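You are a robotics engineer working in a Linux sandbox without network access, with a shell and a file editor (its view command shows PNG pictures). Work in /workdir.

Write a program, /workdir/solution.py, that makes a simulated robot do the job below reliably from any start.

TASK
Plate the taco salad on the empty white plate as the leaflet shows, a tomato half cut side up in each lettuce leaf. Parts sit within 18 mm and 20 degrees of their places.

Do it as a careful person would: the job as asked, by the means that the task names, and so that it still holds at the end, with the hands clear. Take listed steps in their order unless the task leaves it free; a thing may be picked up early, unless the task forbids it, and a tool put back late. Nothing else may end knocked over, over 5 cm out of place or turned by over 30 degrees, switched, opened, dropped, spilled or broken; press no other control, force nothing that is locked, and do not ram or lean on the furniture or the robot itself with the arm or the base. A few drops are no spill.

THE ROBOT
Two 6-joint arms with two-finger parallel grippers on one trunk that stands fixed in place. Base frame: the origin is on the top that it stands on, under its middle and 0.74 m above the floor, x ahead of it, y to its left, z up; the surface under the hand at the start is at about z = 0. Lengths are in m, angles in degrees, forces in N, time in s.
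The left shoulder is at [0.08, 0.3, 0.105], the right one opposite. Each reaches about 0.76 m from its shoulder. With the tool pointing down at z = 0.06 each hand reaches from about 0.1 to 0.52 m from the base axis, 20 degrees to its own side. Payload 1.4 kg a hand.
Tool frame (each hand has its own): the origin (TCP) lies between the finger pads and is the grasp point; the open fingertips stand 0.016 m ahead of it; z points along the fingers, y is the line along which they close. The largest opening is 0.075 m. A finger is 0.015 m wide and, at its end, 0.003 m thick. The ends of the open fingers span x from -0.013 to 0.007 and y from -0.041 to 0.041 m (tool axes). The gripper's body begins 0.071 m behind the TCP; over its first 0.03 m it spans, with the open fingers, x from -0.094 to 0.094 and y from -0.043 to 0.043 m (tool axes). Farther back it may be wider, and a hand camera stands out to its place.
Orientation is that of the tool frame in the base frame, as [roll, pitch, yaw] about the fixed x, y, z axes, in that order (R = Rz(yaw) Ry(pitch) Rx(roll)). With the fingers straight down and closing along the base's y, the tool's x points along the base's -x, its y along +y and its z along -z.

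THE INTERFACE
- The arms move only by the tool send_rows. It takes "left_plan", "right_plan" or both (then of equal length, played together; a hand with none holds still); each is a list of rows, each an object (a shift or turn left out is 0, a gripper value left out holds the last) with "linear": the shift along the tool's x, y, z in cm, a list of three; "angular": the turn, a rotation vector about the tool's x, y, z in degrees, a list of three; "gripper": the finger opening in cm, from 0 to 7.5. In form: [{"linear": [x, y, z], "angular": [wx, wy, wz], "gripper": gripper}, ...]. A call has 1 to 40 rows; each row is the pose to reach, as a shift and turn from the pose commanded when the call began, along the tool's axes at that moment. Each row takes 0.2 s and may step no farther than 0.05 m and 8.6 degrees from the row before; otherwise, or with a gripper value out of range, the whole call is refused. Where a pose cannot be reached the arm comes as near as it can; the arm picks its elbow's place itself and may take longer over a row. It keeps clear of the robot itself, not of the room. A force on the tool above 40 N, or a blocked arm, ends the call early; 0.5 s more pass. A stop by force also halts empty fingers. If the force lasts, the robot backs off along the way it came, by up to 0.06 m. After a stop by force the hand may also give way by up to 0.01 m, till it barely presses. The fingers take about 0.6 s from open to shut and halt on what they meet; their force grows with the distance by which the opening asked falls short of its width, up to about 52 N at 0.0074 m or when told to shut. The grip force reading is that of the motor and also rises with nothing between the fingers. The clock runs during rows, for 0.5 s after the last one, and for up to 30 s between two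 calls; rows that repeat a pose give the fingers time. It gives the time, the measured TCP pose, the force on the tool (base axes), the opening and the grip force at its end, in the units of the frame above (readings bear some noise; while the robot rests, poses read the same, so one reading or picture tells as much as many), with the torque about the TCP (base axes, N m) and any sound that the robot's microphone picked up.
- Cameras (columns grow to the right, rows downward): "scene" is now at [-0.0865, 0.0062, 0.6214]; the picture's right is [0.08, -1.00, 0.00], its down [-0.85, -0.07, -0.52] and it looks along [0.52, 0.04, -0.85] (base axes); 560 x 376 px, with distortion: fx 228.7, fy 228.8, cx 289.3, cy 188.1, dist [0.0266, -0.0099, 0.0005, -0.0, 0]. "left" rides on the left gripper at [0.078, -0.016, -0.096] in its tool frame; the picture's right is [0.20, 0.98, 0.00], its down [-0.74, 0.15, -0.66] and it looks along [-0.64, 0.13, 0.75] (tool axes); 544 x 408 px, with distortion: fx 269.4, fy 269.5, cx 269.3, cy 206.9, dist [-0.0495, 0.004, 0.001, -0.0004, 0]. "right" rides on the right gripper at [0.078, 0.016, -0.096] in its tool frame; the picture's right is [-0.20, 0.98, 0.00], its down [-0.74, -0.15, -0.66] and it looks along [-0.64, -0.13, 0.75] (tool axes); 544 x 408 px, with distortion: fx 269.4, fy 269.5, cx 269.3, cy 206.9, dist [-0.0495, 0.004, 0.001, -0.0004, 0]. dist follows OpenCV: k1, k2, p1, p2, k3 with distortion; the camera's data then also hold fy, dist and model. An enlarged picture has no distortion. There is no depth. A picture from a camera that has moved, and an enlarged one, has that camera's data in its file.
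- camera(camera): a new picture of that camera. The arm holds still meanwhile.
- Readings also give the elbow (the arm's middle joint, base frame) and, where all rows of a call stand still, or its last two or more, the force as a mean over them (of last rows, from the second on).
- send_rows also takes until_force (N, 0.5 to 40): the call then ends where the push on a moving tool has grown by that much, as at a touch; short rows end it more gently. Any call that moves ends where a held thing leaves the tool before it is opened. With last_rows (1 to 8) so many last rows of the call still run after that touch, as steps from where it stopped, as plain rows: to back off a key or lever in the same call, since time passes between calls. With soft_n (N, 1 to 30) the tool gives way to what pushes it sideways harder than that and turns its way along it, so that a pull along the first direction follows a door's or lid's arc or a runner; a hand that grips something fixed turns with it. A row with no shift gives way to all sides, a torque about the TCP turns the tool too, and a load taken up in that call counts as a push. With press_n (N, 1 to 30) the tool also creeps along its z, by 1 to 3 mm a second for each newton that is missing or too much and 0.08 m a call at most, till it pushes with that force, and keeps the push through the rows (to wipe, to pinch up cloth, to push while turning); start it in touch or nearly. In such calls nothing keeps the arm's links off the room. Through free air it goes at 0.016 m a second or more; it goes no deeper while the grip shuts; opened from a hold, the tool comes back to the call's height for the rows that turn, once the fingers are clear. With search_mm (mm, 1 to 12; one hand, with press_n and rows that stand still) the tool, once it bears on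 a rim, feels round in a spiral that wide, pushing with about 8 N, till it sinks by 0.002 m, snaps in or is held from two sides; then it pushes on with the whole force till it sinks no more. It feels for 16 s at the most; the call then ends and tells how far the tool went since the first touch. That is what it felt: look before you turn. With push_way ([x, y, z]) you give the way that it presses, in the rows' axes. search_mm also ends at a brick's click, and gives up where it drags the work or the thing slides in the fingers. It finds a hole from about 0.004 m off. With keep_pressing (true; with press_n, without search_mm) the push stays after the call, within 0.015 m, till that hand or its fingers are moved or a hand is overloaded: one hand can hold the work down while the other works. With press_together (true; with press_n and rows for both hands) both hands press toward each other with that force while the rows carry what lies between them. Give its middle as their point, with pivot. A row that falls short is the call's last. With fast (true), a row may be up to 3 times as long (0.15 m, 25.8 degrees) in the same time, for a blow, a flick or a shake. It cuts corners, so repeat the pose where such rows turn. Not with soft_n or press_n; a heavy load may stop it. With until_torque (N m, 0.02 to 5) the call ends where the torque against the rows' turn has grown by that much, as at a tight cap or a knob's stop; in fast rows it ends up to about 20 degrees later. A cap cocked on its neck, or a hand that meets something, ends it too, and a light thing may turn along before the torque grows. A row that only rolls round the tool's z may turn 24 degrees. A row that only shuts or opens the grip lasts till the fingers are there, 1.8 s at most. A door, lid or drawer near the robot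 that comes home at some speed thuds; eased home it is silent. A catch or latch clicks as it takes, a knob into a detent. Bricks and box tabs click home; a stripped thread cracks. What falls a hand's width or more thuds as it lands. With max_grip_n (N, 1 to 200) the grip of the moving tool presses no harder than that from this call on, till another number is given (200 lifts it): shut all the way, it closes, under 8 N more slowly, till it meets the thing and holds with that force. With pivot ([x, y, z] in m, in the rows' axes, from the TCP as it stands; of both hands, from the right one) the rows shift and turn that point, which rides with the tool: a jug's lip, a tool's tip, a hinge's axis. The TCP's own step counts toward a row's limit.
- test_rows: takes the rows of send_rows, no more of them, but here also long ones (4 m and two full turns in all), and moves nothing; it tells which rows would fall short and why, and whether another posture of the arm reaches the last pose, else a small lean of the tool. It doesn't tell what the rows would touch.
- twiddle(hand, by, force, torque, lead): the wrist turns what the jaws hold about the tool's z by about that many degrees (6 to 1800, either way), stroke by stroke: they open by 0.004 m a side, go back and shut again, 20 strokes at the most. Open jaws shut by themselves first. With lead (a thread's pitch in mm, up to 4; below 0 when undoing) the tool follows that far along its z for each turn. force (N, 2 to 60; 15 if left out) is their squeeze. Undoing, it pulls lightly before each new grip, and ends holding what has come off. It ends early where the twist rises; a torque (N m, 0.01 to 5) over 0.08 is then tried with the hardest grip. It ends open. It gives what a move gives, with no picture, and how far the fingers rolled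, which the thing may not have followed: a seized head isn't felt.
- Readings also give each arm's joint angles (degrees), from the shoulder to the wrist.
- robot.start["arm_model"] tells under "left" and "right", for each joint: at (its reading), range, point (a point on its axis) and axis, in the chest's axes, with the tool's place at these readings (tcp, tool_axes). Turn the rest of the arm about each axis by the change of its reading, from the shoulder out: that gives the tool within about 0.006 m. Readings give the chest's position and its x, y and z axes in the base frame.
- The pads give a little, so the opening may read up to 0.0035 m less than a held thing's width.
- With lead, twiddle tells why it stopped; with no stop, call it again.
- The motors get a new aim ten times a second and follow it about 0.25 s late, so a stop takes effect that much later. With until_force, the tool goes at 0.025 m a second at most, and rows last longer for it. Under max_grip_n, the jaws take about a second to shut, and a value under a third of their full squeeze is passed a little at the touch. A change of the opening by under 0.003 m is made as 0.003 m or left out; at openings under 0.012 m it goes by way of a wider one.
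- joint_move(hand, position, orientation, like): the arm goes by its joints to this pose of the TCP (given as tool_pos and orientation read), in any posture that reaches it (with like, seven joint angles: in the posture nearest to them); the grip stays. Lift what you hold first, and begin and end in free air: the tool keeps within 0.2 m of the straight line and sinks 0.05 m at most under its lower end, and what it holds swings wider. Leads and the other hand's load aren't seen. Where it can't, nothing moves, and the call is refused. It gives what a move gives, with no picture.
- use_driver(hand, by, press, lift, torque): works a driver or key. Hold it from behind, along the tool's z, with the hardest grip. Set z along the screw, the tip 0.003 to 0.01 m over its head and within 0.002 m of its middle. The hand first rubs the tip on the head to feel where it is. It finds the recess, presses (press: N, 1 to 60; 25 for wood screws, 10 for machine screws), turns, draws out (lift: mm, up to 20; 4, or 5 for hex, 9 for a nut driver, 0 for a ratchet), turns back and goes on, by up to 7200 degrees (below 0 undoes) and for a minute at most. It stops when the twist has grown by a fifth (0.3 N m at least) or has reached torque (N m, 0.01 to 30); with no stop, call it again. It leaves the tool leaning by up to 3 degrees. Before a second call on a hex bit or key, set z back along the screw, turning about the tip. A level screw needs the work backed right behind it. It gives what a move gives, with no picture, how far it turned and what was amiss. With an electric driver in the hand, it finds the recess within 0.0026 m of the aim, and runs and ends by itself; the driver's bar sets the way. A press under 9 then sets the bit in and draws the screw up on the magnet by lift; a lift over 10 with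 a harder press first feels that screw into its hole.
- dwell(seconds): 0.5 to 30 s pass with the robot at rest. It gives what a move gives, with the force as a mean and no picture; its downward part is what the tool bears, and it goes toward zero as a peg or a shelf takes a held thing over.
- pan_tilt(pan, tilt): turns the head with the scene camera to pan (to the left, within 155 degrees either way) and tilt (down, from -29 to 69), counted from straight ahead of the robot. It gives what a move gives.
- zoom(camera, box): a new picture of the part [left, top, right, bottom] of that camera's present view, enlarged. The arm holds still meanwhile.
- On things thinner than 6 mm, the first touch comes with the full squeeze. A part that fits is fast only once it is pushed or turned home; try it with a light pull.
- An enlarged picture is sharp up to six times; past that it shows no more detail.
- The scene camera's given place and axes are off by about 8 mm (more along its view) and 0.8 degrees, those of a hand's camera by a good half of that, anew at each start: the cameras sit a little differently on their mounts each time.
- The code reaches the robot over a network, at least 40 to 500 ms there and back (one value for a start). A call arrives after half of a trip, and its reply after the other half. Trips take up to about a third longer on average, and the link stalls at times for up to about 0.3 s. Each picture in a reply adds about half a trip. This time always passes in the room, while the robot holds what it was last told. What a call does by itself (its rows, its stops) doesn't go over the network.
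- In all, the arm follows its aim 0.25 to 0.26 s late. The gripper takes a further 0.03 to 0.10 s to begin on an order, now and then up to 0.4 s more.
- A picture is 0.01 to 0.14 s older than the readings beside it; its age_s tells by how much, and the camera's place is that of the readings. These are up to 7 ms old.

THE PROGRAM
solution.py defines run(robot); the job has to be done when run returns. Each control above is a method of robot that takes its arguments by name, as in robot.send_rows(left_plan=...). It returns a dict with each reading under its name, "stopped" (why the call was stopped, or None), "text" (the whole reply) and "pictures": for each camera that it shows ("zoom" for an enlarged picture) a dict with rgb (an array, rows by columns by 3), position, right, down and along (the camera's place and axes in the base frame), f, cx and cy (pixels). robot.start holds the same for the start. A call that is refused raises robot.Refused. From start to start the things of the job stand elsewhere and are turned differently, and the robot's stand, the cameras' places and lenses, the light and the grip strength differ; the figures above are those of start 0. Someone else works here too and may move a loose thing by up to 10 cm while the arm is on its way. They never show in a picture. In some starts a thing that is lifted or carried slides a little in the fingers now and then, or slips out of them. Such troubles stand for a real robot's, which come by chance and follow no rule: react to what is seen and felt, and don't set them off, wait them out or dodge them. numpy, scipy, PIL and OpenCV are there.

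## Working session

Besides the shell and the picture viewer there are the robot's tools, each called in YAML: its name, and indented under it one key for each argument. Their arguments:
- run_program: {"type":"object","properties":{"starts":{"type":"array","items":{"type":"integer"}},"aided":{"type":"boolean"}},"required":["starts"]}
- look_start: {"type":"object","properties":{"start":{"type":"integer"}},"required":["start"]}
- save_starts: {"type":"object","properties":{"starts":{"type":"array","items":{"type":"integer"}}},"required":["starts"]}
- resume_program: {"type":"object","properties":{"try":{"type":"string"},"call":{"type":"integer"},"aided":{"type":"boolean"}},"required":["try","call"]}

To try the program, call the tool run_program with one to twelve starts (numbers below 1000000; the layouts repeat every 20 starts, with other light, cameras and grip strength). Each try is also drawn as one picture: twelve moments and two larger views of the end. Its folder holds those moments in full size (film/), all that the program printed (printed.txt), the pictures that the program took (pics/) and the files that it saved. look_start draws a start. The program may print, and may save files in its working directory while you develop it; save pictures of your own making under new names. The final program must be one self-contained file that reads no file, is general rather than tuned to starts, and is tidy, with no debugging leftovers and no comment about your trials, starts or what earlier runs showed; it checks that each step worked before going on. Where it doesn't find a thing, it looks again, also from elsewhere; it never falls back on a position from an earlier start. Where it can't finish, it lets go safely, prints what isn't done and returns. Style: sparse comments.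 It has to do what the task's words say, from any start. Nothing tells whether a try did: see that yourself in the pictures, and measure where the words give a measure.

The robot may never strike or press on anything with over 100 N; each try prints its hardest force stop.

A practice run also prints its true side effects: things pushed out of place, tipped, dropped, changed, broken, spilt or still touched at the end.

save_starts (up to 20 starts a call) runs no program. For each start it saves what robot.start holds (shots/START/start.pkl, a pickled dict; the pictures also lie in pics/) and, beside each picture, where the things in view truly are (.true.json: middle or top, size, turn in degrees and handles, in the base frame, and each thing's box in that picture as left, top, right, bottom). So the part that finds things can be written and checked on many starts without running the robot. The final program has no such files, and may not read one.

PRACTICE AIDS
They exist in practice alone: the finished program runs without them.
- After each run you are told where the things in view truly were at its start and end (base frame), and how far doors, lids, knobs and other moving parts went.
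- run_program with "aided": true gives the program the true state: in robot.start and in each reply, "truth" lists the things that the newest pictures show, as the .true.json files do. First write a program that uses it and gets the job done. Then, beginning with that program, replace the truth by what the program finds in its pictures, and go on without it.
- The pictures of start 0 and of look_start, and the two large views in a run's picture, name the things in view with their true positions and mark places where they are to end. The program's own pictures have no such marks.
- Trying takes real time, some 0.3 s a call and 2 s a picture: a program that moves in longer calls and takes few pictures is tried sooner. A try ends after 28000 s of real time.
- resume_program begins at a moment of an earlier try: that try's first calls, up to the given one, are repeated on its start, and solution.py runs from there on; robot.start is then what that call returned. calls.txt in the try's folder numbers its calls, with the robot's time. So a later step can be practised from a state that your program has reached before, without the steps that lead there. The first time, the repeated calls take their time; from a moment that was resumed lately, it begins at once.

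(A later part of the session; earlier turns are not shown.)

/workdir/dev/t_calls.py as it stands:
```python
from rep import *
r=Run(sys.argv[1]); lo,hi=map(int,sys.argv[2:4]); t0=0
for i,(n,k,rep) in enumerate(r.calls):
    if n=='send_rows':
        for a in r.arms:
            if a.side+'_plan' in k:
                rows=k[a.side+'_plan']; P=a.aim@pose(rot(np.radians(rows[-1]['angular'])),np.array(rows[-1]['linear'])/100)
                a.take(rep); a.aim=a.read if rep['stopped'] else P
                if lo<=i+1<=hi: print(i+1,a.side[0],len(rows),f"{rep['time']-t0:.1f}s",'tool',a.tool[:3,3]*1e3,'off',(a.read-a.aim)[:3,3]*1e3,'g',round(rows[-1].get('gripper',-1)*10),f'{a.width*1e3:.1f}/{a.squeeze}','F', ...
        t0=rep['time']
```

```bash
cd /workdir; grep -v "touch" runs/080_start97/log.txt | sed -n '45,135p' | cut -c1-190
```

```text
SURVEY 183 11  worst bowl 0.39 bow2/4 lea2/3 lea1/4
options [(8.3, 0, 'r', True), (11.1, 0, 'r', False)]
  hover leaf True (0.46 1.00) shift [ 1.  -0.2  0.6] z 7.3 tilt 0 | err [ 1.9  1.  -0.2] yaw 2 ttilt 0 z 0.018
  shut True 0.0442 2.0 tilt 8 opening 68 elbow 69
  in hand 0.39 [ 0.5 -1.8  0.2] [ 1.8  1.3 -0.9] 0.0442 2.1 | err [11.6 -6.4  3.7] yaw 4 ttilt 6 z 0.047
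  rim [75, 75] 79 [-1.   0.3 -0.8]
  set down 0.4 tilt 4 lean 6 off [0.  0.  1.2] elbow 113
  rim [101, 101] 100 [-0.7  0.9 -0. ]
  put (0.47 1.00) [0.2 1.3 2.7] yaw 0 tilt 0 | err [ 9.7 -5.   2.2] yaw 4 ttilt 0 z 0.011
SURVEY 217 11  worst bowl 0.39 bow2/4 lea2/3 lea1/4
options [(8.4, 0, 'l', False), (11.1, 0, 'r', False)]
  hover leaf True (0.43 1.00) shift [-0.5  1.3  2.6] z 2.6 tilt 0 | err [1.7 3.5 2.1] yaw 1 ttilt 0 z 0.011
  shut True 0.0445 3.0 tilt 10 opening 68 elbow 81
  detour 26 4.81 1.38
  in hand 0.51 [-0.6 -0.7 -0. ] [ 4.6  3.1 -1.2] 0.0445 2.2 | err [1.  3.9 1.8] yaw 2 ttilt 12 z 0.091
  rim [44, 44] 43 [ 0.7 -1.3  0. ]
  set down 6.9 tilt 12 lean 15 off [ 3.5 -0.   2.7] elbow 70
  rim [62, 63] 63 [-0.6  0.9  0.5]
  put (0.42 1.00) [2.  0.2 1.5] yaw -5 tilt 0 | err [2.  2.3 1. ] yaw -0 ttilt 0 z 0.017
SURVEY 247 11  worst bowl 0.45 bow2/4 lea2/3 lea2/3 lea1/4
options [(4.0, -68, 'r', False), (4.1, -68, 'r', False)]
  hover tomato True (0.04 1.00) shift [ 0.1  1.4 -0.9] z 6.5 tilt 0 | err [-0.5  3.7 -0.1] yaw -51 ttilt 0 z 0.015
  STOP 261 stopped in row 1 (right hand): the held thing left the tool; the commanded pose is now the measured one
  SHORT []
  shut True 0.0289 2.6 tilt 10 opening 52 elbow 108
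  in hand 0.31 [-0.4 -1.3 -0.1] [-0.2  0.7  0.1] 0.0289 2.6 | err [-0.6 -2.3  2.7] yaw -52 ttilt 10 z 0.062
  rim [51, 51] 51 [ 6.2  4.5 -1.1]
  set down 3.0 tilt 9 lean 0 off [0. 0. 0.] elbow 95
  rim [65, 65] 66 [-1.4  0.3  0.5]
  put (0.11 1.00) [-0.6 -0.1 -2.5] yaw -26 tilt 0 | err [ 5.7  1.1 -2.2] yaw -64 ttilt 0 z 0.017
SURVEY 280 11  worst bowl 0.44 bow2/4 lea2/4 lea2/3 lea2/4 tom3/4
options [(5.5, 0, 'r', False), (5.7, 0, 'r', False)]
  hover tomato True (0.05 1.00) shift [ 1.   0.5 -1.4] z 5.8 tilt 0 | err [-0.4  2.6 -0.8] yaw -64 ttilt 0 z 0.015
  shut True 0.0291 1.7 tilt 0 opening 52 elbow 83
  in hand 0.98 [-0.2 -0.9 -0. ] [-0.1  0.5  0.1] 0.0291 1.8 | err [6.3 4.5 1.3] yaw -64 ttilt 13 z 0.065
  rim [46, 46] 46 [-4.3  1.6 -0.8]
  set down 4.4 tilt 10 lean 10 off [0.  0.  0.1] elbow 35
  rim [57, 57] 56 [-1.1  0.8  0.3]
  put (0.08 0.56) [ 0.6  1.  -1.8] yaw 75 tilt 0 | err [ 3.5  6.1 -1.4] yaw -68 ttilt 0 z 0.017
SURVEY 310 11  worst bowl 0.53 bow1/5 lea2/4 lea2/3 lea2/3 tom2/2 tom3/4
options [(10.3, 68, 'r', True), (10.7, 68, 'r', False)]
  hover tomato True (0.06 1.00) shift [-0.3 -1.4  0. ] z 7.3 tilt 0 | err [-0.6  1.3  0.7] yaw -26 ttilt 0 z 0.015
  shut True 0.0286 2.5 tilt 0 opening 52 elbow 115
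  detour 4 0.79 0.45
  in hand 0.73 [-0.6 -1.4 -0.3] [-0.1  0.3  0.1] 0.0286 2.3 | err [ 8.9 -3.7  4.9] yaw -27 ttilt 0 z 0.047
  rim [63, 63] 65 [-1.7 -1.6  0.1]
  set down 0.4 tilt 0 lean 0 off [ 0.  0. -0.] elbow 103
  rim [44, 43] 57 [-0.1  0.1  0.1]
  put (0.07 1.00) [1.6 0.7 2.1] yaw -72 tilt 0 | err [ 8.3 -4.5  2.5] yaw -24 ttilt 0 z 0.008
SURVEY 342 11  worst bowl 0.53 bow2/5 lea2/3 lea2/2 lea2/3 tom1/2 tom3/4
options [(3.0, 68, 'l', False), (9.0, 68, 'r', False)]
  refused 1.0 29
  hover tomato True (0.03 1.00) shift [ 0.3 -0.8 -0.2] z 0.3 tilt 0 | err [3.6 1.9 0.6] yaw -24 ttilt 0 z 0.008
  shut True 0.0294 1.9 tilt 10 opening 49 elbow 116
  detour 30 4.7 0.74
  in hand 0.16 [0.7 1.8 0.3] [ 0.   0.2 -0. ] 0.0294 1.2 | err [ 0.7  4.  -0.4] yaw -23 ttilt 1 z 0.087
  rim [52, 52] 53 [-0.3 -2.2 -0.3]
  set down 1.8 tilt 10 lean 0 off [0. 0. 0.] elbow 119
  rim [63, 63] 63 [ 0.2  0.1 -0.2]
  put (0.27 1.00) [ 2.   5.5 -3.2] yaw -32 tilt 0 | err [ 1.3  3.8 -2.8] yaw -27 ttilt 0 z 0.017
SURVEY 374 11  worst bowl 0.49 bow1/5 lea2/4 lea3/4 lea2/4 tom2/2 tom5/2 tom3/4
options [(2.0, -156, 'l', False), (5.5, 156, 'l', False)]
  hover sour cream True (0.08 1.00) shift [-5.2 -3.6  3.3] z 7.6 tilt 0 | err [ 0.6 -0.4  0.6] yaw 21 ttilt 0 z 0.022
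  shut True 0.0434 6.6 tilt 0 opening 67 elbow 130
  detour 27 1.84 0.36
  in hand 1.15 [ 0.   3.  -0.1] [0.  1.2 0.1] 0.0434 5.7 | err [-0.3 -2.   1.3] yaw 20 ttilt 0 z 0.053
  rim [41, 41] 42 [ 1.6  1.6 -2.1]
  set down 0.0 tilt 0 lean 0 off [0. 0. 0.] elbow 126
  rim [64, 63] 63 [ 0.1 -0.3  0.3]
  put (0.19 0.94) [-0.3 -1.9  1.3] yaw -46 tilt 0 | err [ 2.4 -0.2  1.3] yaw 20 ttilt 0 z 0.021
SURVEY 403 11  worst bowl 0.49 bow1/5 lea2/4 lea3/4 lea2/3 tom2/2 tom5/2 tom3/4 sou1/2
options [(5.2, 156, 'l', False), (1001.3, 156, 'r', False)]
  hover salsa True (0.10 1.00) shift [-1.1  4.2 -1.5] z 2.1 tilt 0 | err [1.6 4.8 2.1] yaw -21 ttilt 0 z 0.015
  shut True 0.0447 4.8 tilt 30 opening 67 elbow 131
  in hand 0.2 [-0.5  2.2 -0.3] [-0.1  0.4  0.2] 0.0445 5.8 | err [ 1.2 -3.6  4.1] yaw -20 ttilt 2 z 0.067
  rim [66, 66] 66 [ 0.9  2.8 -1.3]
  set down 2.0 tilt 29 lean 2 off [0.  0.  0.6] elbow 155
  SHORT ["left hand out of reach, approached as far as the arm can: row 2 (row 2: the arm would meet the robot's body; short by 0.005 m and 0.0 degrees)"]
  SHORT ["left hand out of reach, approached as far as the arm can: row 2 (row 2: the arm would meet the robot's body; short by 0.006 m and 0.0 degrees)"]
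  rim [78, 78] 78 [0.4 0.3 0.2]
  put (0.58 1.00) [ 0.7  3.5 -0.5] yaw -46 tilt 0 | err [ 3.7  0.2 -0.5] yaw -22 ttilt 0 z 0.021
SURVEY 434 11  worst tomato 0.41 bow1/4 lea2/4 lea3/4 lea2/4 tom2/2 tom5/2 tom3/4 sou1/2 sal3/2
options [(9.2, 115, 'r', False), (9.2, 115, 'r', False)]
  hover lime True (0.13 1.00) shift [ 3.6 -3.9 -0.9] z 5.9 tilt 0 | err [ 4.7 -2.  -1.1] yaw 3 ttilt 0 z 0.019
  shut True 0.0403 7.5 tilt 10 opening 64 elbow 138
  detour 31 4.11 3.05
  in hand 0.5 [ 1.3 -0.2  1.3] [ 0.  -0.7 -0.5] 0.0403 6.8 | err [3.4 4.3 4.2] yaw 4 ttilt 10 z 0.091
  rim [49, 49] 51 [-7.1  0.2 -5.4]
  set down 5.5 tilt 14 lean 8 off [3.2 1.5 3.2] elbow 39
  rim [64, 62] 62 [-0.2  0.7  0.4]
  put (1.43 0.11) [3.7 1.  0. ] yaw 0 tilt 0 | err [-5.5  5.   0. ] yaw 3 ttilt 0 z 0.018
```

```bash
cd /workdir; grep -v "touch" runs/080_start97/log.txt | sed -n '135,175p' | cut -c1-190; echo ====; grep -v "touch" runs/080_start82/log.txt | tail -42 | cut -c1-220
```

```text
  put (1.43 0.11) [3.7 1.  0. ] yaw 0 tilt 0 | err [-5.5  5.   0. ] yaw 3 ttilt 0 z 0.018
SURVEY 462 11  worst leaf 0.42 bow1/4 lea2/4 lea3/4 lea2/4 tom2/2 tom5/2 tom3/4 sou1/2 sal3/2 lim7/4
options [(19.6, 115, 'l', False), (30.3, 115, 'r', False)]
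  hover lime True (0.43 1.00) shift [ 3.3 -1.8  2.3] z 8.1 tilt 0 | err [7.2 0.3 2.1] yaw 0 ttilt 0 z 0.018
  shut True 0.0408 5.7 tilt 20 opening 52 elbow 138
  in hand 0.57 [1.5 0.8 1. ] [ 0.3 -1.2 -0.6] 0.0408 5.9 | err [4.3 2.1 0.4] yaw 1 ttilt 3 z 0.065
  rim [78, 78] 105 [-2.6 -1.6  1.2]
  set down 3.0 tilt 18 lean 4 off [0.  0.  1.7] elbow 138
  rim [84, 82] 107 [-0.9 -1.3  0.1]
  put (0.59 1.00) [ 0.8 -2.7  3.2] yaw -1 tilt 0 | err [ 1.6 -0.8  3.2] yaw -0 ttilt 0 z 0.018
SURVEY 488 11  worst bowl 0.59 bow1/6 lea2/4 lea11/3 lea2/4 tom2/2 tom15/4 tom3/4 sou1/2 sal3/2 lim2/4
options [(113.5, 68, 'l', False), (113.6, 68, 'l', True)]
no grasp on the leaf is in reach; looking again
  lost tomato [327.4 198.9  17.2] (0.71 0.05)
SURVEY 502 10 ['tomato'] worst bowl 0.53 bow2/5 lea2/5 lea11/2 lea2/3 tom2/2 tom3/4 sou1/2 sal3/2 lim2/4
options [(123.7, 68, 'l', True), (126.6, 68, 'l', False)]
no grasp on the leaf is in reach; looking again
SURVEY 516 10 ['tomato'] worst bowl 0.53 bow2/5 lea2/4 lea11/2 lea2/3 tom2/1 tom3/4 sou1/2 sal3/2 lim2/4
options [(123.3, 68, 'l', True), (128.6, 68, 'l', False)]
no grasp on the leaf is in reach; looking again
SURVEY 530 10 ['tomato'] worst bowl 0.54 bow2/5 lea2/5 lea11/2 lea2/3 tom2/1 tom3/4 sou1/2 sal3/2 lim2/4
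options [(123.4, 68, 'l', True), (130.6, 68, 'l', False)]
no grasp on the leaf is in reach; looking again
SURVEY 544 10 ['tomato'] worst bowl 0.55 bow2/5 lea2/4 lea11/2 lea2/3 tom2/2 tom3/4 sou1/2 sal3/2 lim2/4
options [(131.9, 68, 'l', False), (1008.2, 68, 'r', False)]
no grasp on the leaf is in reach; looking again
SURVEY 558 10 ['tomato'] worst leaf 0.43 bow1/4 lea2/4 lea11/2 lea2/4 tom2/2 tom3/4 sou1/2 sal3/2 lim2/4
options [(124.0, 68, 'l', False), (1010.2, 68, 'r', False)]
no grasp on the leaf is in reach; looking again
SURVEY 572 10 ['tomato'] worst bowl 0.54 bow2/5 lea2/4 lea11/2 lea2/4 tom2/1 tom3/4 sou1/1 sal3/2 lim2/4
options [(136.3, 68, 'l', False), (1012.2, 68, 'r', False)]
no grasp on the leaf is in reach; looking again
SURVEY 586 10 ['tomato'] worst bowl 0.58 bow1/6 lea2/4 lea11/2 lea2/4 tom2/2 tom3/4 sou1/2 sal3/2 lim2/4
options [(124.7, 68, 'l', False), (1014.2, 68, 'r', False)]
no grasp on the leaf is in reach; looking again
SURVEY 600 10 ['tomato'] worst bowl 0.42 bow1/4 lea2/4 lea11/2 lea2/4 tom2/2 tom3/4 sou1/1 sal3/2 lim2/4
options [(130.2, 68, 'l', False), (1016.2, 68, 'r', False)]
no grasp on the leaf is in reach; looking again
SURVEY 614 10 ['tomato'] worst bowl 0.43 bow1/4 lea2/4 lea11/2 lea2/4 tom2/2 tom3/4 sou1/2 sal3/2 lim2/4
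options [(131.9, 68, 'l', False), (1018.2, 68, 'r', False)]
no grasp on the leaf is in reach; looking again
====
  SHORT ["right hand out of reach, approached as far as the arm can: row 2 (row 2: the arm would meet the robot's body; short by 0.004 m and 1.0 degrees)"]
  SHORT ["right hand out of reach, approached as far as the arm can: row 1 (row 1: the arm would meet the robot's body; short by 0.005 m and 0.0 degrees)"]
  SHORT ["right hand out of reach, approached as far as the arm can: row 1 (row 1: the arm would meet the robot's body; short by 0.006 m and 0.0 degrees)"]
the lime did not come down; looking again
SURVEY 452 11  worst bowl 0.45 bow1/4 lea2/4 lea2/3 lea1/3 tom4/3 tom4/2 tom3/3 sou1/2 sal1/2 lim5/4
options [(16.9, -115, 'r', False), (83.3, -115, 'l', False)]
  hover lime True (0.48 1.00) shift [-9.3 -3.2  1.1] z 1.2 tilt 0 | err [-3.  -3.7  1.2] yaw 3 ttilt 0 z 0.012
  refused 15.2 -5
no grasp on the lime is in reach; looking again
SURVEY 461 11  worst bowl 0.45 bow1/4 lea2/4 lea2/4 lea1/3 tom4/3 tom4/2 tom3/3 sou1/2 sal1/2 lim5/4
options [(28.3, -115, 'r', False), (84.6, -115, 'l', False)]
  refused 24.7 -4
no grasp on the lime is in reach; looking again
SURVEY 465 11  worst lime 0.48 bow1/4 lea2/4 lea2/3 lea1/3 tom4/3 tom4/2 tom3/4 sou1/2 sal1/2 lim5/5
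options [(39.7, -115, 'r', False), (87.0, -115, 'l', False)]
  refused 34.1 -5
no grasp on the lime is in reach; looking again
SURVEY 469 11  worst lime 0.51 bow1/4 lea2/4 lea2/3 lea1/3 tom4/3 tom4/2 tom3/4 sou1/2 sal1/2 lim4/5
options [(15.6, -115, 'l', True), (23.5, -115, 'r', True)]
  hover lime True (0.50 1.00) shift [0.8 0.3 4.5] z 4.7 tilt 0 | err [ 7.  -0.2  4.7] yaw 0 ttilt 0 z 0.012
  shut True 0.0412 5.9 tilt 30 opening 64 elbow 35
  in hand 0.59 [ 2.5 -2.9  2.3] [ 0.1  0.5 -0.3] 0.0411 5.7 | err [5.6 1.2 3.4] yaw 0 ttilt 3 z 0.046
  rim [30, 30] 35 [-0.2 -3.1 -0.7]
  set down 3.3 tilt 26 lean 4 off [0. 0. 1.] elbow 74
  rim [25, 25] 25 [ 0.4 -0.5  0.1]
  put (0.63 1.00) [ 0.  -1.7  2.4] yaw -46 tilt 0 | err [ 5.9 -2.7  2.4] yaw -0 ttilt 0 z 0.012
  SHORT ["left hand out of reach, approached as far as the arm can: row 4 (row 4: the arm would meet the robot's body; short by 0.007 m and 1.0 degrees)"]
  SHORT ["left hand out of reach, approached as far as the arm can: row 1 (row 1: the arm would meet the robot's body; short by 0.005 m and 0.0 degrees)"]
  SHORT ["left hand out of reach, approached as far as the arm can: row 1 (row 1: the arm would meet the robot's body; short by 0.007 m and 0.0 degrees)"]
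  SHORT ["left hand out of reach, approached as far as the arm can: row 1 (row 1: the arm would meet the robot's body; short by 0.005 m and 0.0 degrees)"]
  SHORT ["left hand out of reach, approached as far as the arm can: row 1 (row 1: the arm would meet the robot's body; short by 0.007 m and 0.0 degrees)"]
  SHORT ["left hand out of reach, approached as far as the arm can: row 1 (row 1: the arm would meet the robot's body; short by 0.004 m and 0.0 degrees)"]
Giving up: the left arm is blocked
  SHORT ["left hand out of reach, approached as far as the arm can: row 1 (row 1: the arm would meet the robot's body; short by 0.007 m and 0.0 degrees)"]
  SHORT ["left hand out of reach, approached as far as the arm can: row 1 (row 1: the arm would meet the robot's body; short by 0.004 m and 0.0 degrees)"]
  SHORT ["left hand out of reach, approached as far as the arm can: row 1 (row 1: the arm would meet the robot's body; short by 0.007 m and 0.0 degrees)"]
  SHORT ["left hand out of reach, approached as far as the arm can: row 1 (row 1: the arm would meet the robot's body; short by 0.005 m and 0.0 degrees)"]
  SHORT ["left hand out of reach, approached as far as the arm can: row 1 (row 1: the arm would meet the robot's body; short by 0.008 m and 0.0 degrees)"]
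  SHORT ["left hand out of reach, approached as far as the arm can: row 1 (row 1: the arm would meet the robot's body; short by 0.004 m and 0.0 degrees)"]
Not done: lime at -115 degrees
FINAL tries {('lime', -115): 1.6} cpu 47
SCORE bow2/-3 lea4/-3 lea4/-3 lea3/-1 tom8 tom8 tom98 sou1 sal2 lim225/-96 lim105/134
```

View /workdir/runs/080_start87/film.png

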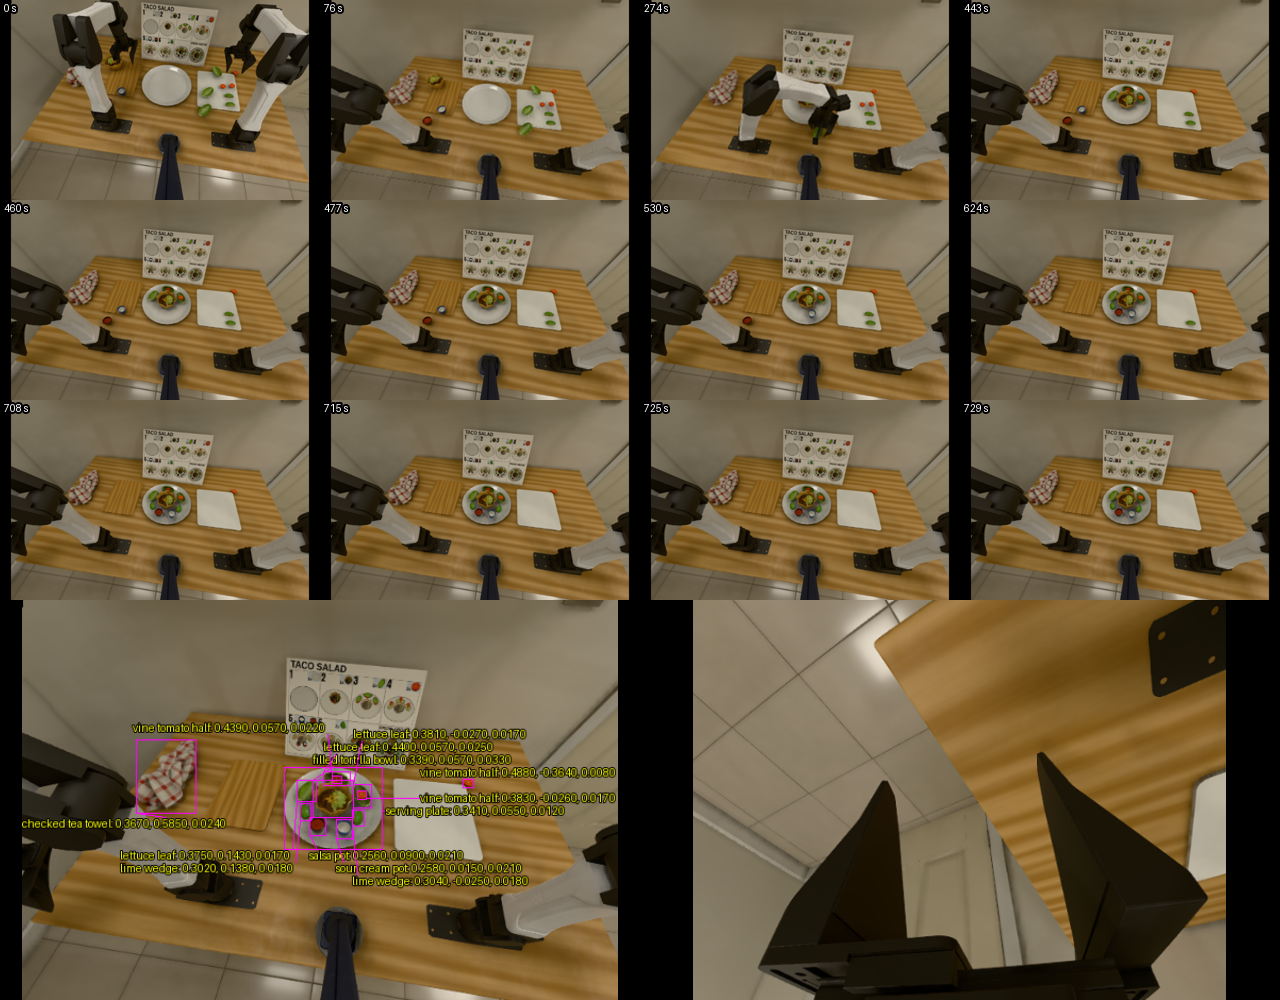

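```bash
cd /workdir; grep -v "touch" runs/080_start82/log.txt | tail -75 | head -35 | cut -c1-220; cd dev; python t_calls.py 080_start82 428 452;  python t_calls.py 080_start82 485 508
```

```text
  detour 26 3.83 0.42
  in hand 0.3 [ 1.6 -0.7  1.4] [-0.  -0.2 -0.1] 0.0439 10.4 | err [ 3.   2.2 -0.4] yaw -39 ttilt 1 z 0.091
  rim [48, 48] 46 [ 2.  -3.2  0.3]
  set down 0.0 tilt 0 lean 0 off [0. 0. 0.] elbow 108
  rim [59, 59] 58 [-0.2 -1.4 -0.6]
  put (0.20 0.94) [-0.4 -0.4  2.7] yaw 8 tilt 0 | err [ 5.4 -1.4  2.7] yaw -30 ttilt 0 z 0.021
SURVEY 366 11  worst bowl 0.42 bow2/4 lea2/4 lea2/4 lea1/3 tom4/3 tom4/1 tom3/4 sou1/2
options [(2.5, 156, 'l', False), (1002.0, 156, 'r', False)]
  hover salsa True (0.08 1.00) shift [-1.3 -0.2  4.3] z 8.5 tilt 0 | err [ 4.1 -2.5  1.5] yaw 13 ttilt 0 z 0.022
  shut True 0.043 6.6 tilt 11 opening 67 elbow 120
  in hand 0.34 [ 2.2 -2.3  2.4] [0.2 1.  0.2] 0.0432 7.4 | err [ 6.6 -2.8  2.2] yaw 16 ttilt 5 z 0.05
  rim [38, 38] 39 [-0.4  1.3 -0.4]
  set down 0.2 tilt 9 lean 0 off [0. 0. 0.] elbow 134
  rim [59, 60] 59 [-0.3 -0.6  0.4]
  put (0.18 1.00) [-1.3 -0.9  1.5] yaw 1 tilt 0 | err [ 5.4 -1.8  1.5] yaw 2 ttilt 0 z 0.021
SURVEY 394 11  worst bowl 0.44 bow1/4 lea2/4 lea2/4 lea1/3 tom4/3 tom4/1 tom3/4 sou1/2 sal1/2
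options [(4.7, 115, 'r', False), (17.5, -115, 'r', False)]
  hover lime True (0.21 1.00) shift [ 1.3 -2.3 -2.6] z 4.1 tilt 0 | err [ 8.8 -4.8 -2.9] yaw 3 ttilt 0 z 0.019
  shut True 0.0404 7.5 tilt 0 opening 64 elbow 129
  detour 33 4.84 2.49
  in hand 0.22 [ 0.1 -0.3  0.2] [ 0.5 -1.7 -0.9] 0.0404 6.8 | err [0.7 2.8 1.7] yaw 3 ttilt 6 z 0.092
  rim [52, 52] 54 [ 0.   0.1 -4. ]
  set down 1.3 tilt 2 lean 4 off [0.  0.  1.3] elbow 57
  miss [-0.5  0.3  3.3] [-1.  -0.4 -2.8] then [-0.1  0.  -0.9]
  rim [64, 64] 65 [ 0.5  0.1 -0.6]
  put (0.65 0.98) [ 1.7  0.  -0.6] yaw -3 tilt 0 | err [ 1.1  2.5 -0.6] yaw 0 ttilt 0 z 0.018
SURVEY 423 11  worst lime 0.49 bow1/4 lea2/4 lea2/3 lea1/3 tom4/3 tom4/1 tom3/4 sou1/2 sal1/2 lim5/5
options [(10.9, -115, 'r', True), (17.5, -115, 'r', False)]
  hover lime True (0.47 1.00) shift [ 2.5 -3.2 -0.6] z -0.4 tilt 0 | err [ 8.9 -4.5 -0.4] yaw 3 ttilt 0 z 0.012
  shut True 0.0404 7.1 tilt 20 opening 64 elbow 130
  in hand 0.66 [ 0.6 -0.   0.5] [-1.1 -0.7 -0.8] 0.0404 7.6 | err [ 4.9  2.7 -0.3] yaw 3 ttilt 3 z 0.056
  rim [39, 39] 39 [ 4.6 -7.4  3. ]
  set down 2.6 tilt 17 lean 4 off [0. 0. 1.] elbow 143
  SHORT ["right hand out of reach, approached as far as the arm can: row 2 (row 2: the arm would meet the robot's body; short by 0.004 m and 1.0 degrees)"]
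  SHORT ["right hand out of reach, approached as far as the arm can: row 1 (row 1: the arm would meet the robot's body; short by 0.005 m and 0.0 degrees)"]
429 r 4 2.9s tool [ 185.9 -232.1   60.7] off [-0.3 -0.1  0.4] g 64 64.0/0.0 F [-0.2, 0.4, -0.8] 
430 r 4 1.4s tool [ 181.4 -234.7   43.1] off [0.7 0.4 1.5] g -10 64.0/0.0 F [0.0, -1.0, 0.4] 
432 r 5 2.7s tool [ 174.1 -238.2   22.6] off [-0.2  0.3  1.3] g -10 64.0/0.0 F [0.1, -0.7, 0.8] 
433 r 1 2.4s tool [ 174.  -238.5   21.7] off [-0.2  0.   0.3] g 0 40.4/7.1 F [0.0, 1.0, 0.6] 
435 r 27 7.2s tool [107.6 -72.1  69.6] off [-0.7 -0.5  1.1] g -10 40.4/7.1 F [1.0, -0.4, 0.1] 
438 r 3 2.4s tool [106.6 -70.9  67.8] off [ 3.7 -6.6 -1.7] g -10 40.4/7.5 F [-0.4, 0.4, 0.0] 
439 r 4 0.7s tool [106.2 -70.6  67.7] off [  6.5 -13.1  27.5] g -10 40.4/7.1 F [1.4, -0.7, 0.3] 
440 r 4 1.0s tool [106.3 -70.6  67.8] off [  8.7 -19.3  57. ] g -10 40.4/7.5 F [0.3, 0.0, 0.2] 
441 r 26 5.9s tool [ 173.  -232.9   62.4] off [ 11.7 -16.   45.2] g -10 40.4/7.8 F [0.1, 0.7, -0.6] 
442 r 3 1.2s tool [ 173.2 -232.3   61.9] off [ 11.8 -15.3  45.8] g -10 40.4/7.2 F [0.6, 0.1, 0.2] 
443 r 4 1.4s tool [ 174.  -231.9   36.3] off [ 10.8 -14.   46. ] g -10 40.4/7.2 F [-0.9, -0.1, 0.2] 
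445 r 4 2.4s tool [ 172.7 -235.    22.7] off [  9.6 -14.2  46.1] g -10 40.4/7.6 F [0.0, -0.1, 0.0] 
446 r 1 1.0s tool [ 173.1 -234.5   22.4] off [ 10.  -13.7  45.8] g 49 49.4/0.0 F [-0.7, -0.5, 0.6] 
447 r 1 0.9s tool [ 173.1 -234.5   22.4] off [ 10.  -13.7  45.8] g -10 49.4/0.1 F [-0.3, 0.7, 0.5] 
448 r 6 1.7s tool [ 180.  -229.5   69.2] off [ 12.3 -16.2  44.2] g -10 49.4/0.1 F [0.0, 0.0, -1.0] 
449 r 16 3.9s tool [ -36.  -559.2  145.6] off [ 23.9 -20.7  45.4] g 75 75.0/0.0 F [0.9, 1.0, -1.4] 
486 l 3 2.6s tool [105.9 -78.6  59.9] off [-0.3  0.4 -0.5] g -10 41.1/5.9 F [0.9, 0.5, -0.7] 
487 l 4 1.4s tool [105.7 -79.2  40.4] off [-0.5 -0.3  0.7] g -10 41.1/5.9 F [0.2, 0.0, 0.6] 
489 l 4 2.6s tool [106.2 -79.8  26.1] off [-0.5 -1.1  1. ] g -10 41.2/6.0 F [-0.9, -3.6, 1.2] 
490 l 1 1.0s tool [105.8 -79.4  23.2] off [-0.9 -0.7 -1.9] g 50 50.2/0.1 F [-0.4, 0.8, 1.0] 
491 l 1 0.8s tool [105.7 -79.4  23.2] off [-1.  -0.7 -1.9] g -10 50.2/0.0 F [0.7, -0.6, 0.4] 
492 l 7 2.0s tool [ 95.4 -84.5  65.4] off [-0.5 -0.1 -5.1] g -10 50.2/0.2 F [-0.7, -3.4, 1.0] 
493 l 3 1.2s tool [ 94.4 -84.3  84.1] off [-0.9  0.2 -6.3] g 75 75.0/0.0 F [-0.1, -0.1, 0.2] 
496 l 33 2.8s tool [113.8 -48.2 122.6] off [ 148.6 -603.9  -26.6] g 75 75.0/0.1 F [-0.4, -2.0, 0.3] 
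497 l 8 0.8s tool [113.6 -48.1 122.4] off [ 184.  -546.8   -4.9] g -10 75.0/0.1 F [-0.9, -0.4, 0.0] 
498 l 30 0.8s tool [113.6 -48.1 122.4] off [ 35.5  57.3 -23.5] g 75 75.0/0.0 F [-0.7, -0.2, 0.2] 
499 l 8 0.8s tool [113.6 -48.1 122.4] off [ -3.7  -1.5 -22.9] g -10 75.0/0.1 F [-0.6, -0.6, 0.0] 
500 l 30 0.8s tool [113.7 -48.1 122.4] off [ 162.2 -600.9  -46. ] g 75 75.0/0.1 F [-0.2, -1.1, 0.5] 
501 l 8 0.8s tool [113.7 -48.1 122.4] off [ 196.1 -542.7  -24.4] g -10 75.0/0.1 F [-0.1, -1.2, 0.4] 
502 l 30 0.8s tool [113.7 -48.  122.5] off [ 30.2  56.8 -46.6] g 75 75.0/0.1 F [-0.8, -0.7, 1.1] 
503 l 8 0.8s tool [113.7 -48.  122.5] off [ -7.3  -3.1 -45.8] g -10 75.0/0.1 F [-0.1, -0.9, -0.3] 
504 l 30 0.8s tool [113.7 -48.  122.5] off [ 175.9 -597.5  -65.1] g 75 75.0/0.1 F [-0.8, 0.2, 0.5] 
505 l 8 0.8s tool [113.7 -48.  122.5] off [ 208.1 -538.3  -43.7] g -10 75.0/0.0 F [-0.6, -1.3, 0.7] 
506 l 30 0.8s tool [113.7 -48.  122.5] off [ 24.9  55.8 -69.7] g 75 75.0/0.1 F [-0.1, -1.5, 0.1] 
507 l 8 0.8s tool [113.7 -48.  122.5] off [-10.9  -5.2 -68.6] g -10 75.0/0.1 F [0.0, -1.1, -0.1] 
```

View /workdir/runs/080_start82/film.png

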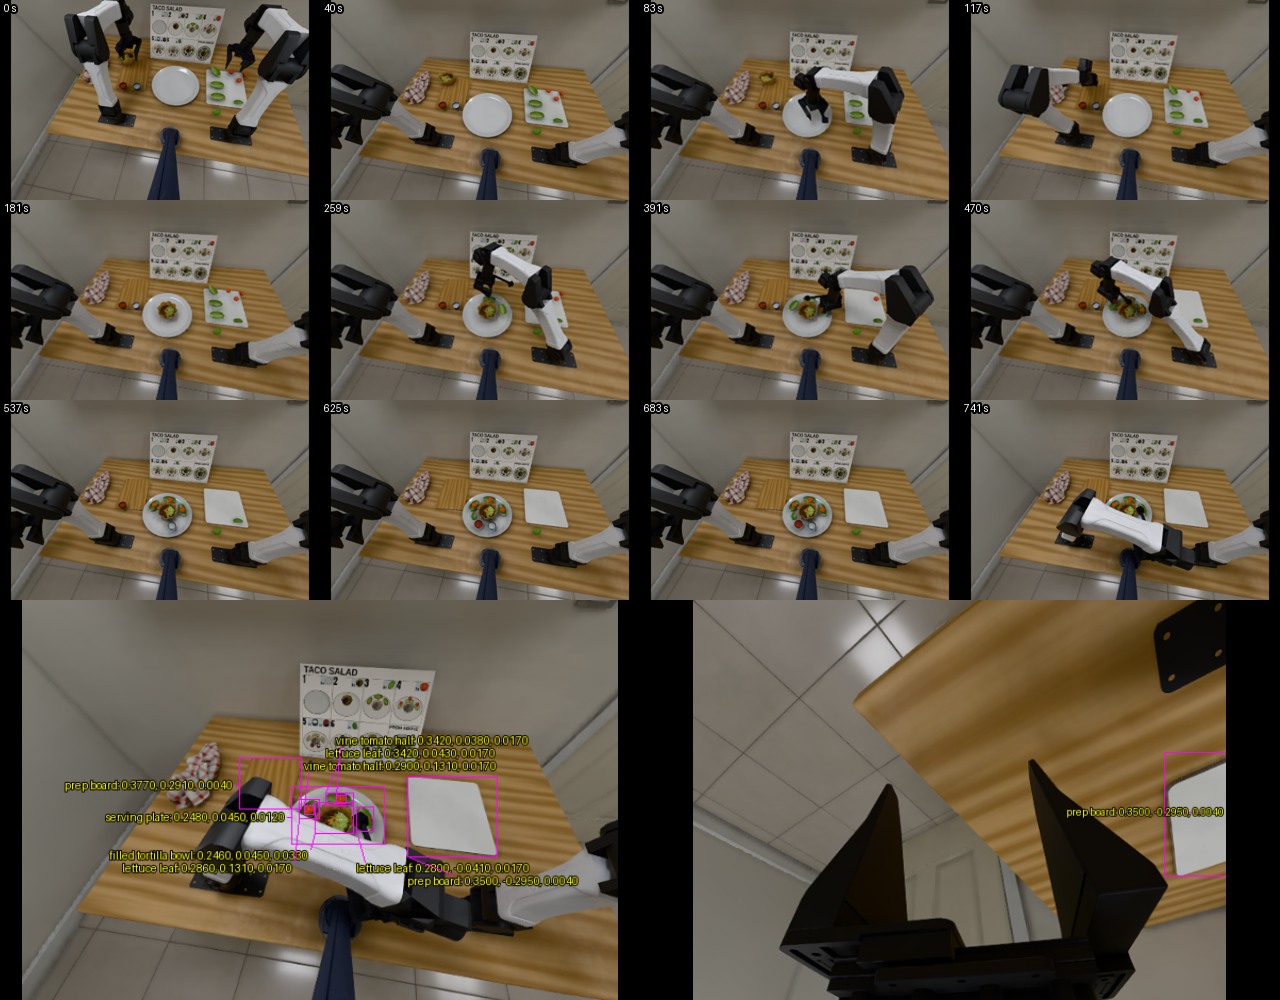

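```bash
cd /workdir; grep -v "touch" runs/080_start91/log.txt | grep -A45 -m1 -B4 "no grasp" | cut -c1-170; echo ====;  grep -v "touch" runs/080_start80/log.txt | grep -A22 -m1 -B4 "no grasp" | cut -c1-170
```

```text
  put (0.13 1.00) [ 3.5 -0.9 -2.8] yaw -15 tilt 0 | err [ 6.5 -2.5 -2.5] yaw -84 ttilt 0 z 0.017
SURVEY 257 11  worst leaf 0.58 bow2/4 lea1/3 lea2/6 lea1/3 tom3/2 tom4/2
options [(12.8, 68, 'r', False), (16.5, 68, 'r', True)]
  hover tomato True (0.43 1.00) shift [  3.7  -1.3 -10.2] z -4.4 tilt 58 | err [ 2.  -1.2 -4.7] yaw -83 ttilt 47 z 0.011
no grasp on the tomato is in reach; looking again
SURVEY 266 11  worst leaf 0.51 bow2/4 lea1/3 lea2/5 lea1/3 tom3/2 tom4/2
options [(14.7, 68, 'r', False), (16.2, 68, 'r', True)]
  hover tomato True (0.45 1.00) shift [-1.3  0.1 -7.6] z -2.3 tilt 58 | err [-2.5 -0.1 -2.5] yaw 79 ttilt 47 z 0.011
no grasp on the tomato is in reach; looking again
SURVEY 275 11  worst leaf 0.62 bow2/4 lea1/3 lea2/6 lea1/3 tom3/2 tom4/2
options [(16.3, 68, 'r', True), (16.8, 68, 'r', False)]
  hover tomato True (0.34 1.00) shift [-0.3  0.3 -4.6] z 1.1 tilt 58 | err [-2.   0.4  1. ] yaw 88 ttilt 47 z 0.011
no grasp on the tomato is in reach; looking again
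SURVEY 284 11  worst leaf 0.66 bow2/4 lea1/3 lea2/7 lea1/3 tom3/2 tom4/2
options [(18.8, 68, 'r', False), (1009.0, 68, 'l', False)]
  hover tomato True (0.51 1.00) shift [  1.6   0.1 -10. ] z -4.4 tilt 58 | err [-0.1  0.2 -4.6] yaw 79 ttilt 47 z 0.011
no grasp on the tomato is in reach; looking again
SURVEY 293 11  worst leaf 0.62 bow2/4 lea1/3 lea2/6 lea1/3 tom3/2 tom4/2
options [(20.6, 68, 'r', False), (1011.0, 68, 'l', False)]
  hover tomato True (0.47 1.00) shift [-1.4 -1.9 -7.2] z -1.7 tilt 57 | err [-2.8 -2.  -1.9] yaw 72 ttilt 47 z 0.011
no grasp on the tomato is in reach; looking again
SURVEY 302 11  worst leaf 0.58 bow2/4 lea1/3 lea2/6 lea1/3 tom3/2 tom4/2
options [(22.6, 68, 'r', False), (1013.0, 68, 'l', False)]
  hover tomato True (0.46 1.00) shift [ 0.6  2.7 -9. ] z -4.1 tilt 59 | err [-0.5  2.5 -4.2] yaw 87 ttilt 47 z 0.011
no grasp on the tomato is in reach; looking again
SURVEY 311 11  worst leaf 0.6 bow2/4 lea1/3 lea2/6 lea1/3 tom3/2 tom4/2
options [(24.9, 68, 'r', False), (1015.0, 68, 'l', False)]
  hover tomato True (0.50 1.00) shift [-0.2 -1.5 -8.4] z -3.0 tilt 58 | err [-1.6 -1.6 -3.1] yaw 73 ttilt 47 z 0.011
no grasp on the tomato is in reach; looking again
SURVEY 320 11  worst leaf 0.6 bow2/4 lea1/3 lea2/6 lea1/3 tom3/2 tom4/2
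options [(26.6, 68, 'r', False), (1017.0, 68, 'l', False)]
  hover tomato True (0.46 1.00) shift [ 0.3 -1.  -8.6] z -3.2 tilt 58 | err [-1.1 -0.9 -3.4] yaw 86 ttilt 47 z 0.011
no grasp on the tomato is in reach; looking again
SURVEY 329 11  worst leaf 0.63 bow2/4 lea1/3 lea2/6 lea1/3 tom3/2 tom4/2
options [(28.9, 68, 'r', False), (1019.0, 68, 'l', False)]
  hover tomato True (0.34 1.00) shift [-1.3  1.7 -4. ] z 1.6 tilt 58 | err [-2.8  1.7  1.4] yaw 62 ttilt 47 z 0.011
no grasp on the tomato is in reach; looking again
SURVEY 339 11  worst leaf 0.61 bow2/4 lea1/3 lea2/6 lea1/3 tom3/2 tom4/2
options [(30.7, 68, 'r', False), (1021.0, 68, 'l', False)]
  hover tomato True (0.44 1.00) shift [  1.9  -0.6 -10.1] z -4.6 tilt 58 | err [ 0.5 -0.6 -4.8] yaw -85 ttilt 47 z 0.011
no grasp on the tomato is in reach; looking again
SURVEY 348 11  worst leaf 0.57 bow2/4 lea1/3 lea2/6 lea1/3 tom3/2 tom4/2
options [(32.9, 68, 'r', False), (1023.0, 68, 'l', False)]
  hover tomato True (0.29 1.00) shift [-1.7  0.8 -5.5] z 0.1 tilt 57 | err [-3.3  0.8 -0.1] yaw -89 ttilt 47 z 0.011
  miss [ 0.4 -1.1  1. ] [ 0.9 -0.6  4.2] then [ 1.  -0.5  4.1]
  relieved 4.1 [0.1 0.2 6.3]
  STOP 364 stopped in row 1 (right hand): the held thing left the tool; the commanded pose is now the measured one
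  SHORT []
  shut True 0.0278 3.7 tilt 15 opening 52 elbow 48
  detour 24 3.98 0.92
====
  put (0.14 0.35) [ 0.4 -0.3  0. ] yaw 90 tilt 0 | err [-7.1 -1.   0.4] yaw 83 ttilt 0 z 0.017
SURVEY 337 11  worst bowl 0.39 bow1/4 lea3/3 lea2/4 lea1/3 tom2/3 tom4/3
options [(12.4, 68, 'r', False), (13.4, 68, 'r', True)]
  hover tomato True (0.35 1.00) shift [ 5.6 -2.1 -5.7] z -0.9 tilt 58 | err [-5.8  2.8 -1.1] yaw -86 ttilt 44 z 0.011
no grasp on the tomato is in reach; looking again
SURVEY 346 11  worst bowl 0.39 bow1/4 lea3/3 lea2/4 lea1/3 tom2/3 tom5/3
options [(13.4, 68, 'r', True), (14.6, 68, 'r', False)]
  hover tomato True (0.39 1.00) shift [-0.2  0.1 -5.3] z -0.5 tilt 58 | err [-11.6   5.1  -0.6] yaw 84 ttilt 44 z 0.011
no grasp on the tomato is in reach; looking again
SURVEY 355 11  worst leaf 0.85 bow1/4 lea3/3 lea2/8 lea2/3 tom2/3 tom4/3
options [(16.4, 68, 'r', False), (1007.8, 68, 'l', False)]
  hover tomato True (0.32 1.00) shift [-0.4 -1.1 -5.3] z -0.5 tilt 58 | err [-11.7   4.   -0.6] yaw -65 ttilt 44 z 0.011
no grasp on the tomato is in reach; looking again
SURVEY 364 11  worst bowl 0.39 bow1/4 lea3/3 lea2/4 lea2/3 tom2/3 tom5/3
options [(18.5, 68, 'r', False), (1009.8, 68, 'l', False)]
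  hover tomato True (0.35 1.00) shift [-0.1  0.7 -3.3] z 1.4 tilt 58 | err [-11.4   5.5   1.2] yaw 63 ttilt 44 z 0.011
no grasp on the tomato is in reach; looking again
SURVEY 373 11  worst leaf 0.74 bow1/4 lea3/3 lea2/7 lea1/3 tom2/3 tom4/3
options [(20.5, 68, 'r', False), (1011.8, 68, 'l', False)]
  hover tomato True (0.34 1.00) shift [ 0.4 -0.3 -5.1] z -0.4 tilt 58 | err [-10.9   4.6  -0.6] yaw 58 ttilt 44 z 0.011
no grasp on the tomato is in reach; looking again
SURVEY 382 11  worst bowl 0.4 bow1/4 lea3/3 lea2/3 lea1/3 tom2/3 tom4/3
options [(22.5, 68, 'r', False), (1013.8, 68, 'l', False)]
  hover tomato True (0.21 1.00) shift [-0.8 -0.7 -2.4] z 3.0 tilt 46 | err [-11.8   4.    1.9] yaw 41 ttilt 44 z 0.011
  shut True 0.0292 1.6 tilt 4 opening 52 elbow 66
  detour 25 5.49 1.86
  in hand 1.05 [-0.7 -1.3 -0.7] [ 0.2  0.6 -0.3] 0.0292 1.6 | err [-8.1  0.6  4. ] yaw 37 ttilt 20 z 0.053
```

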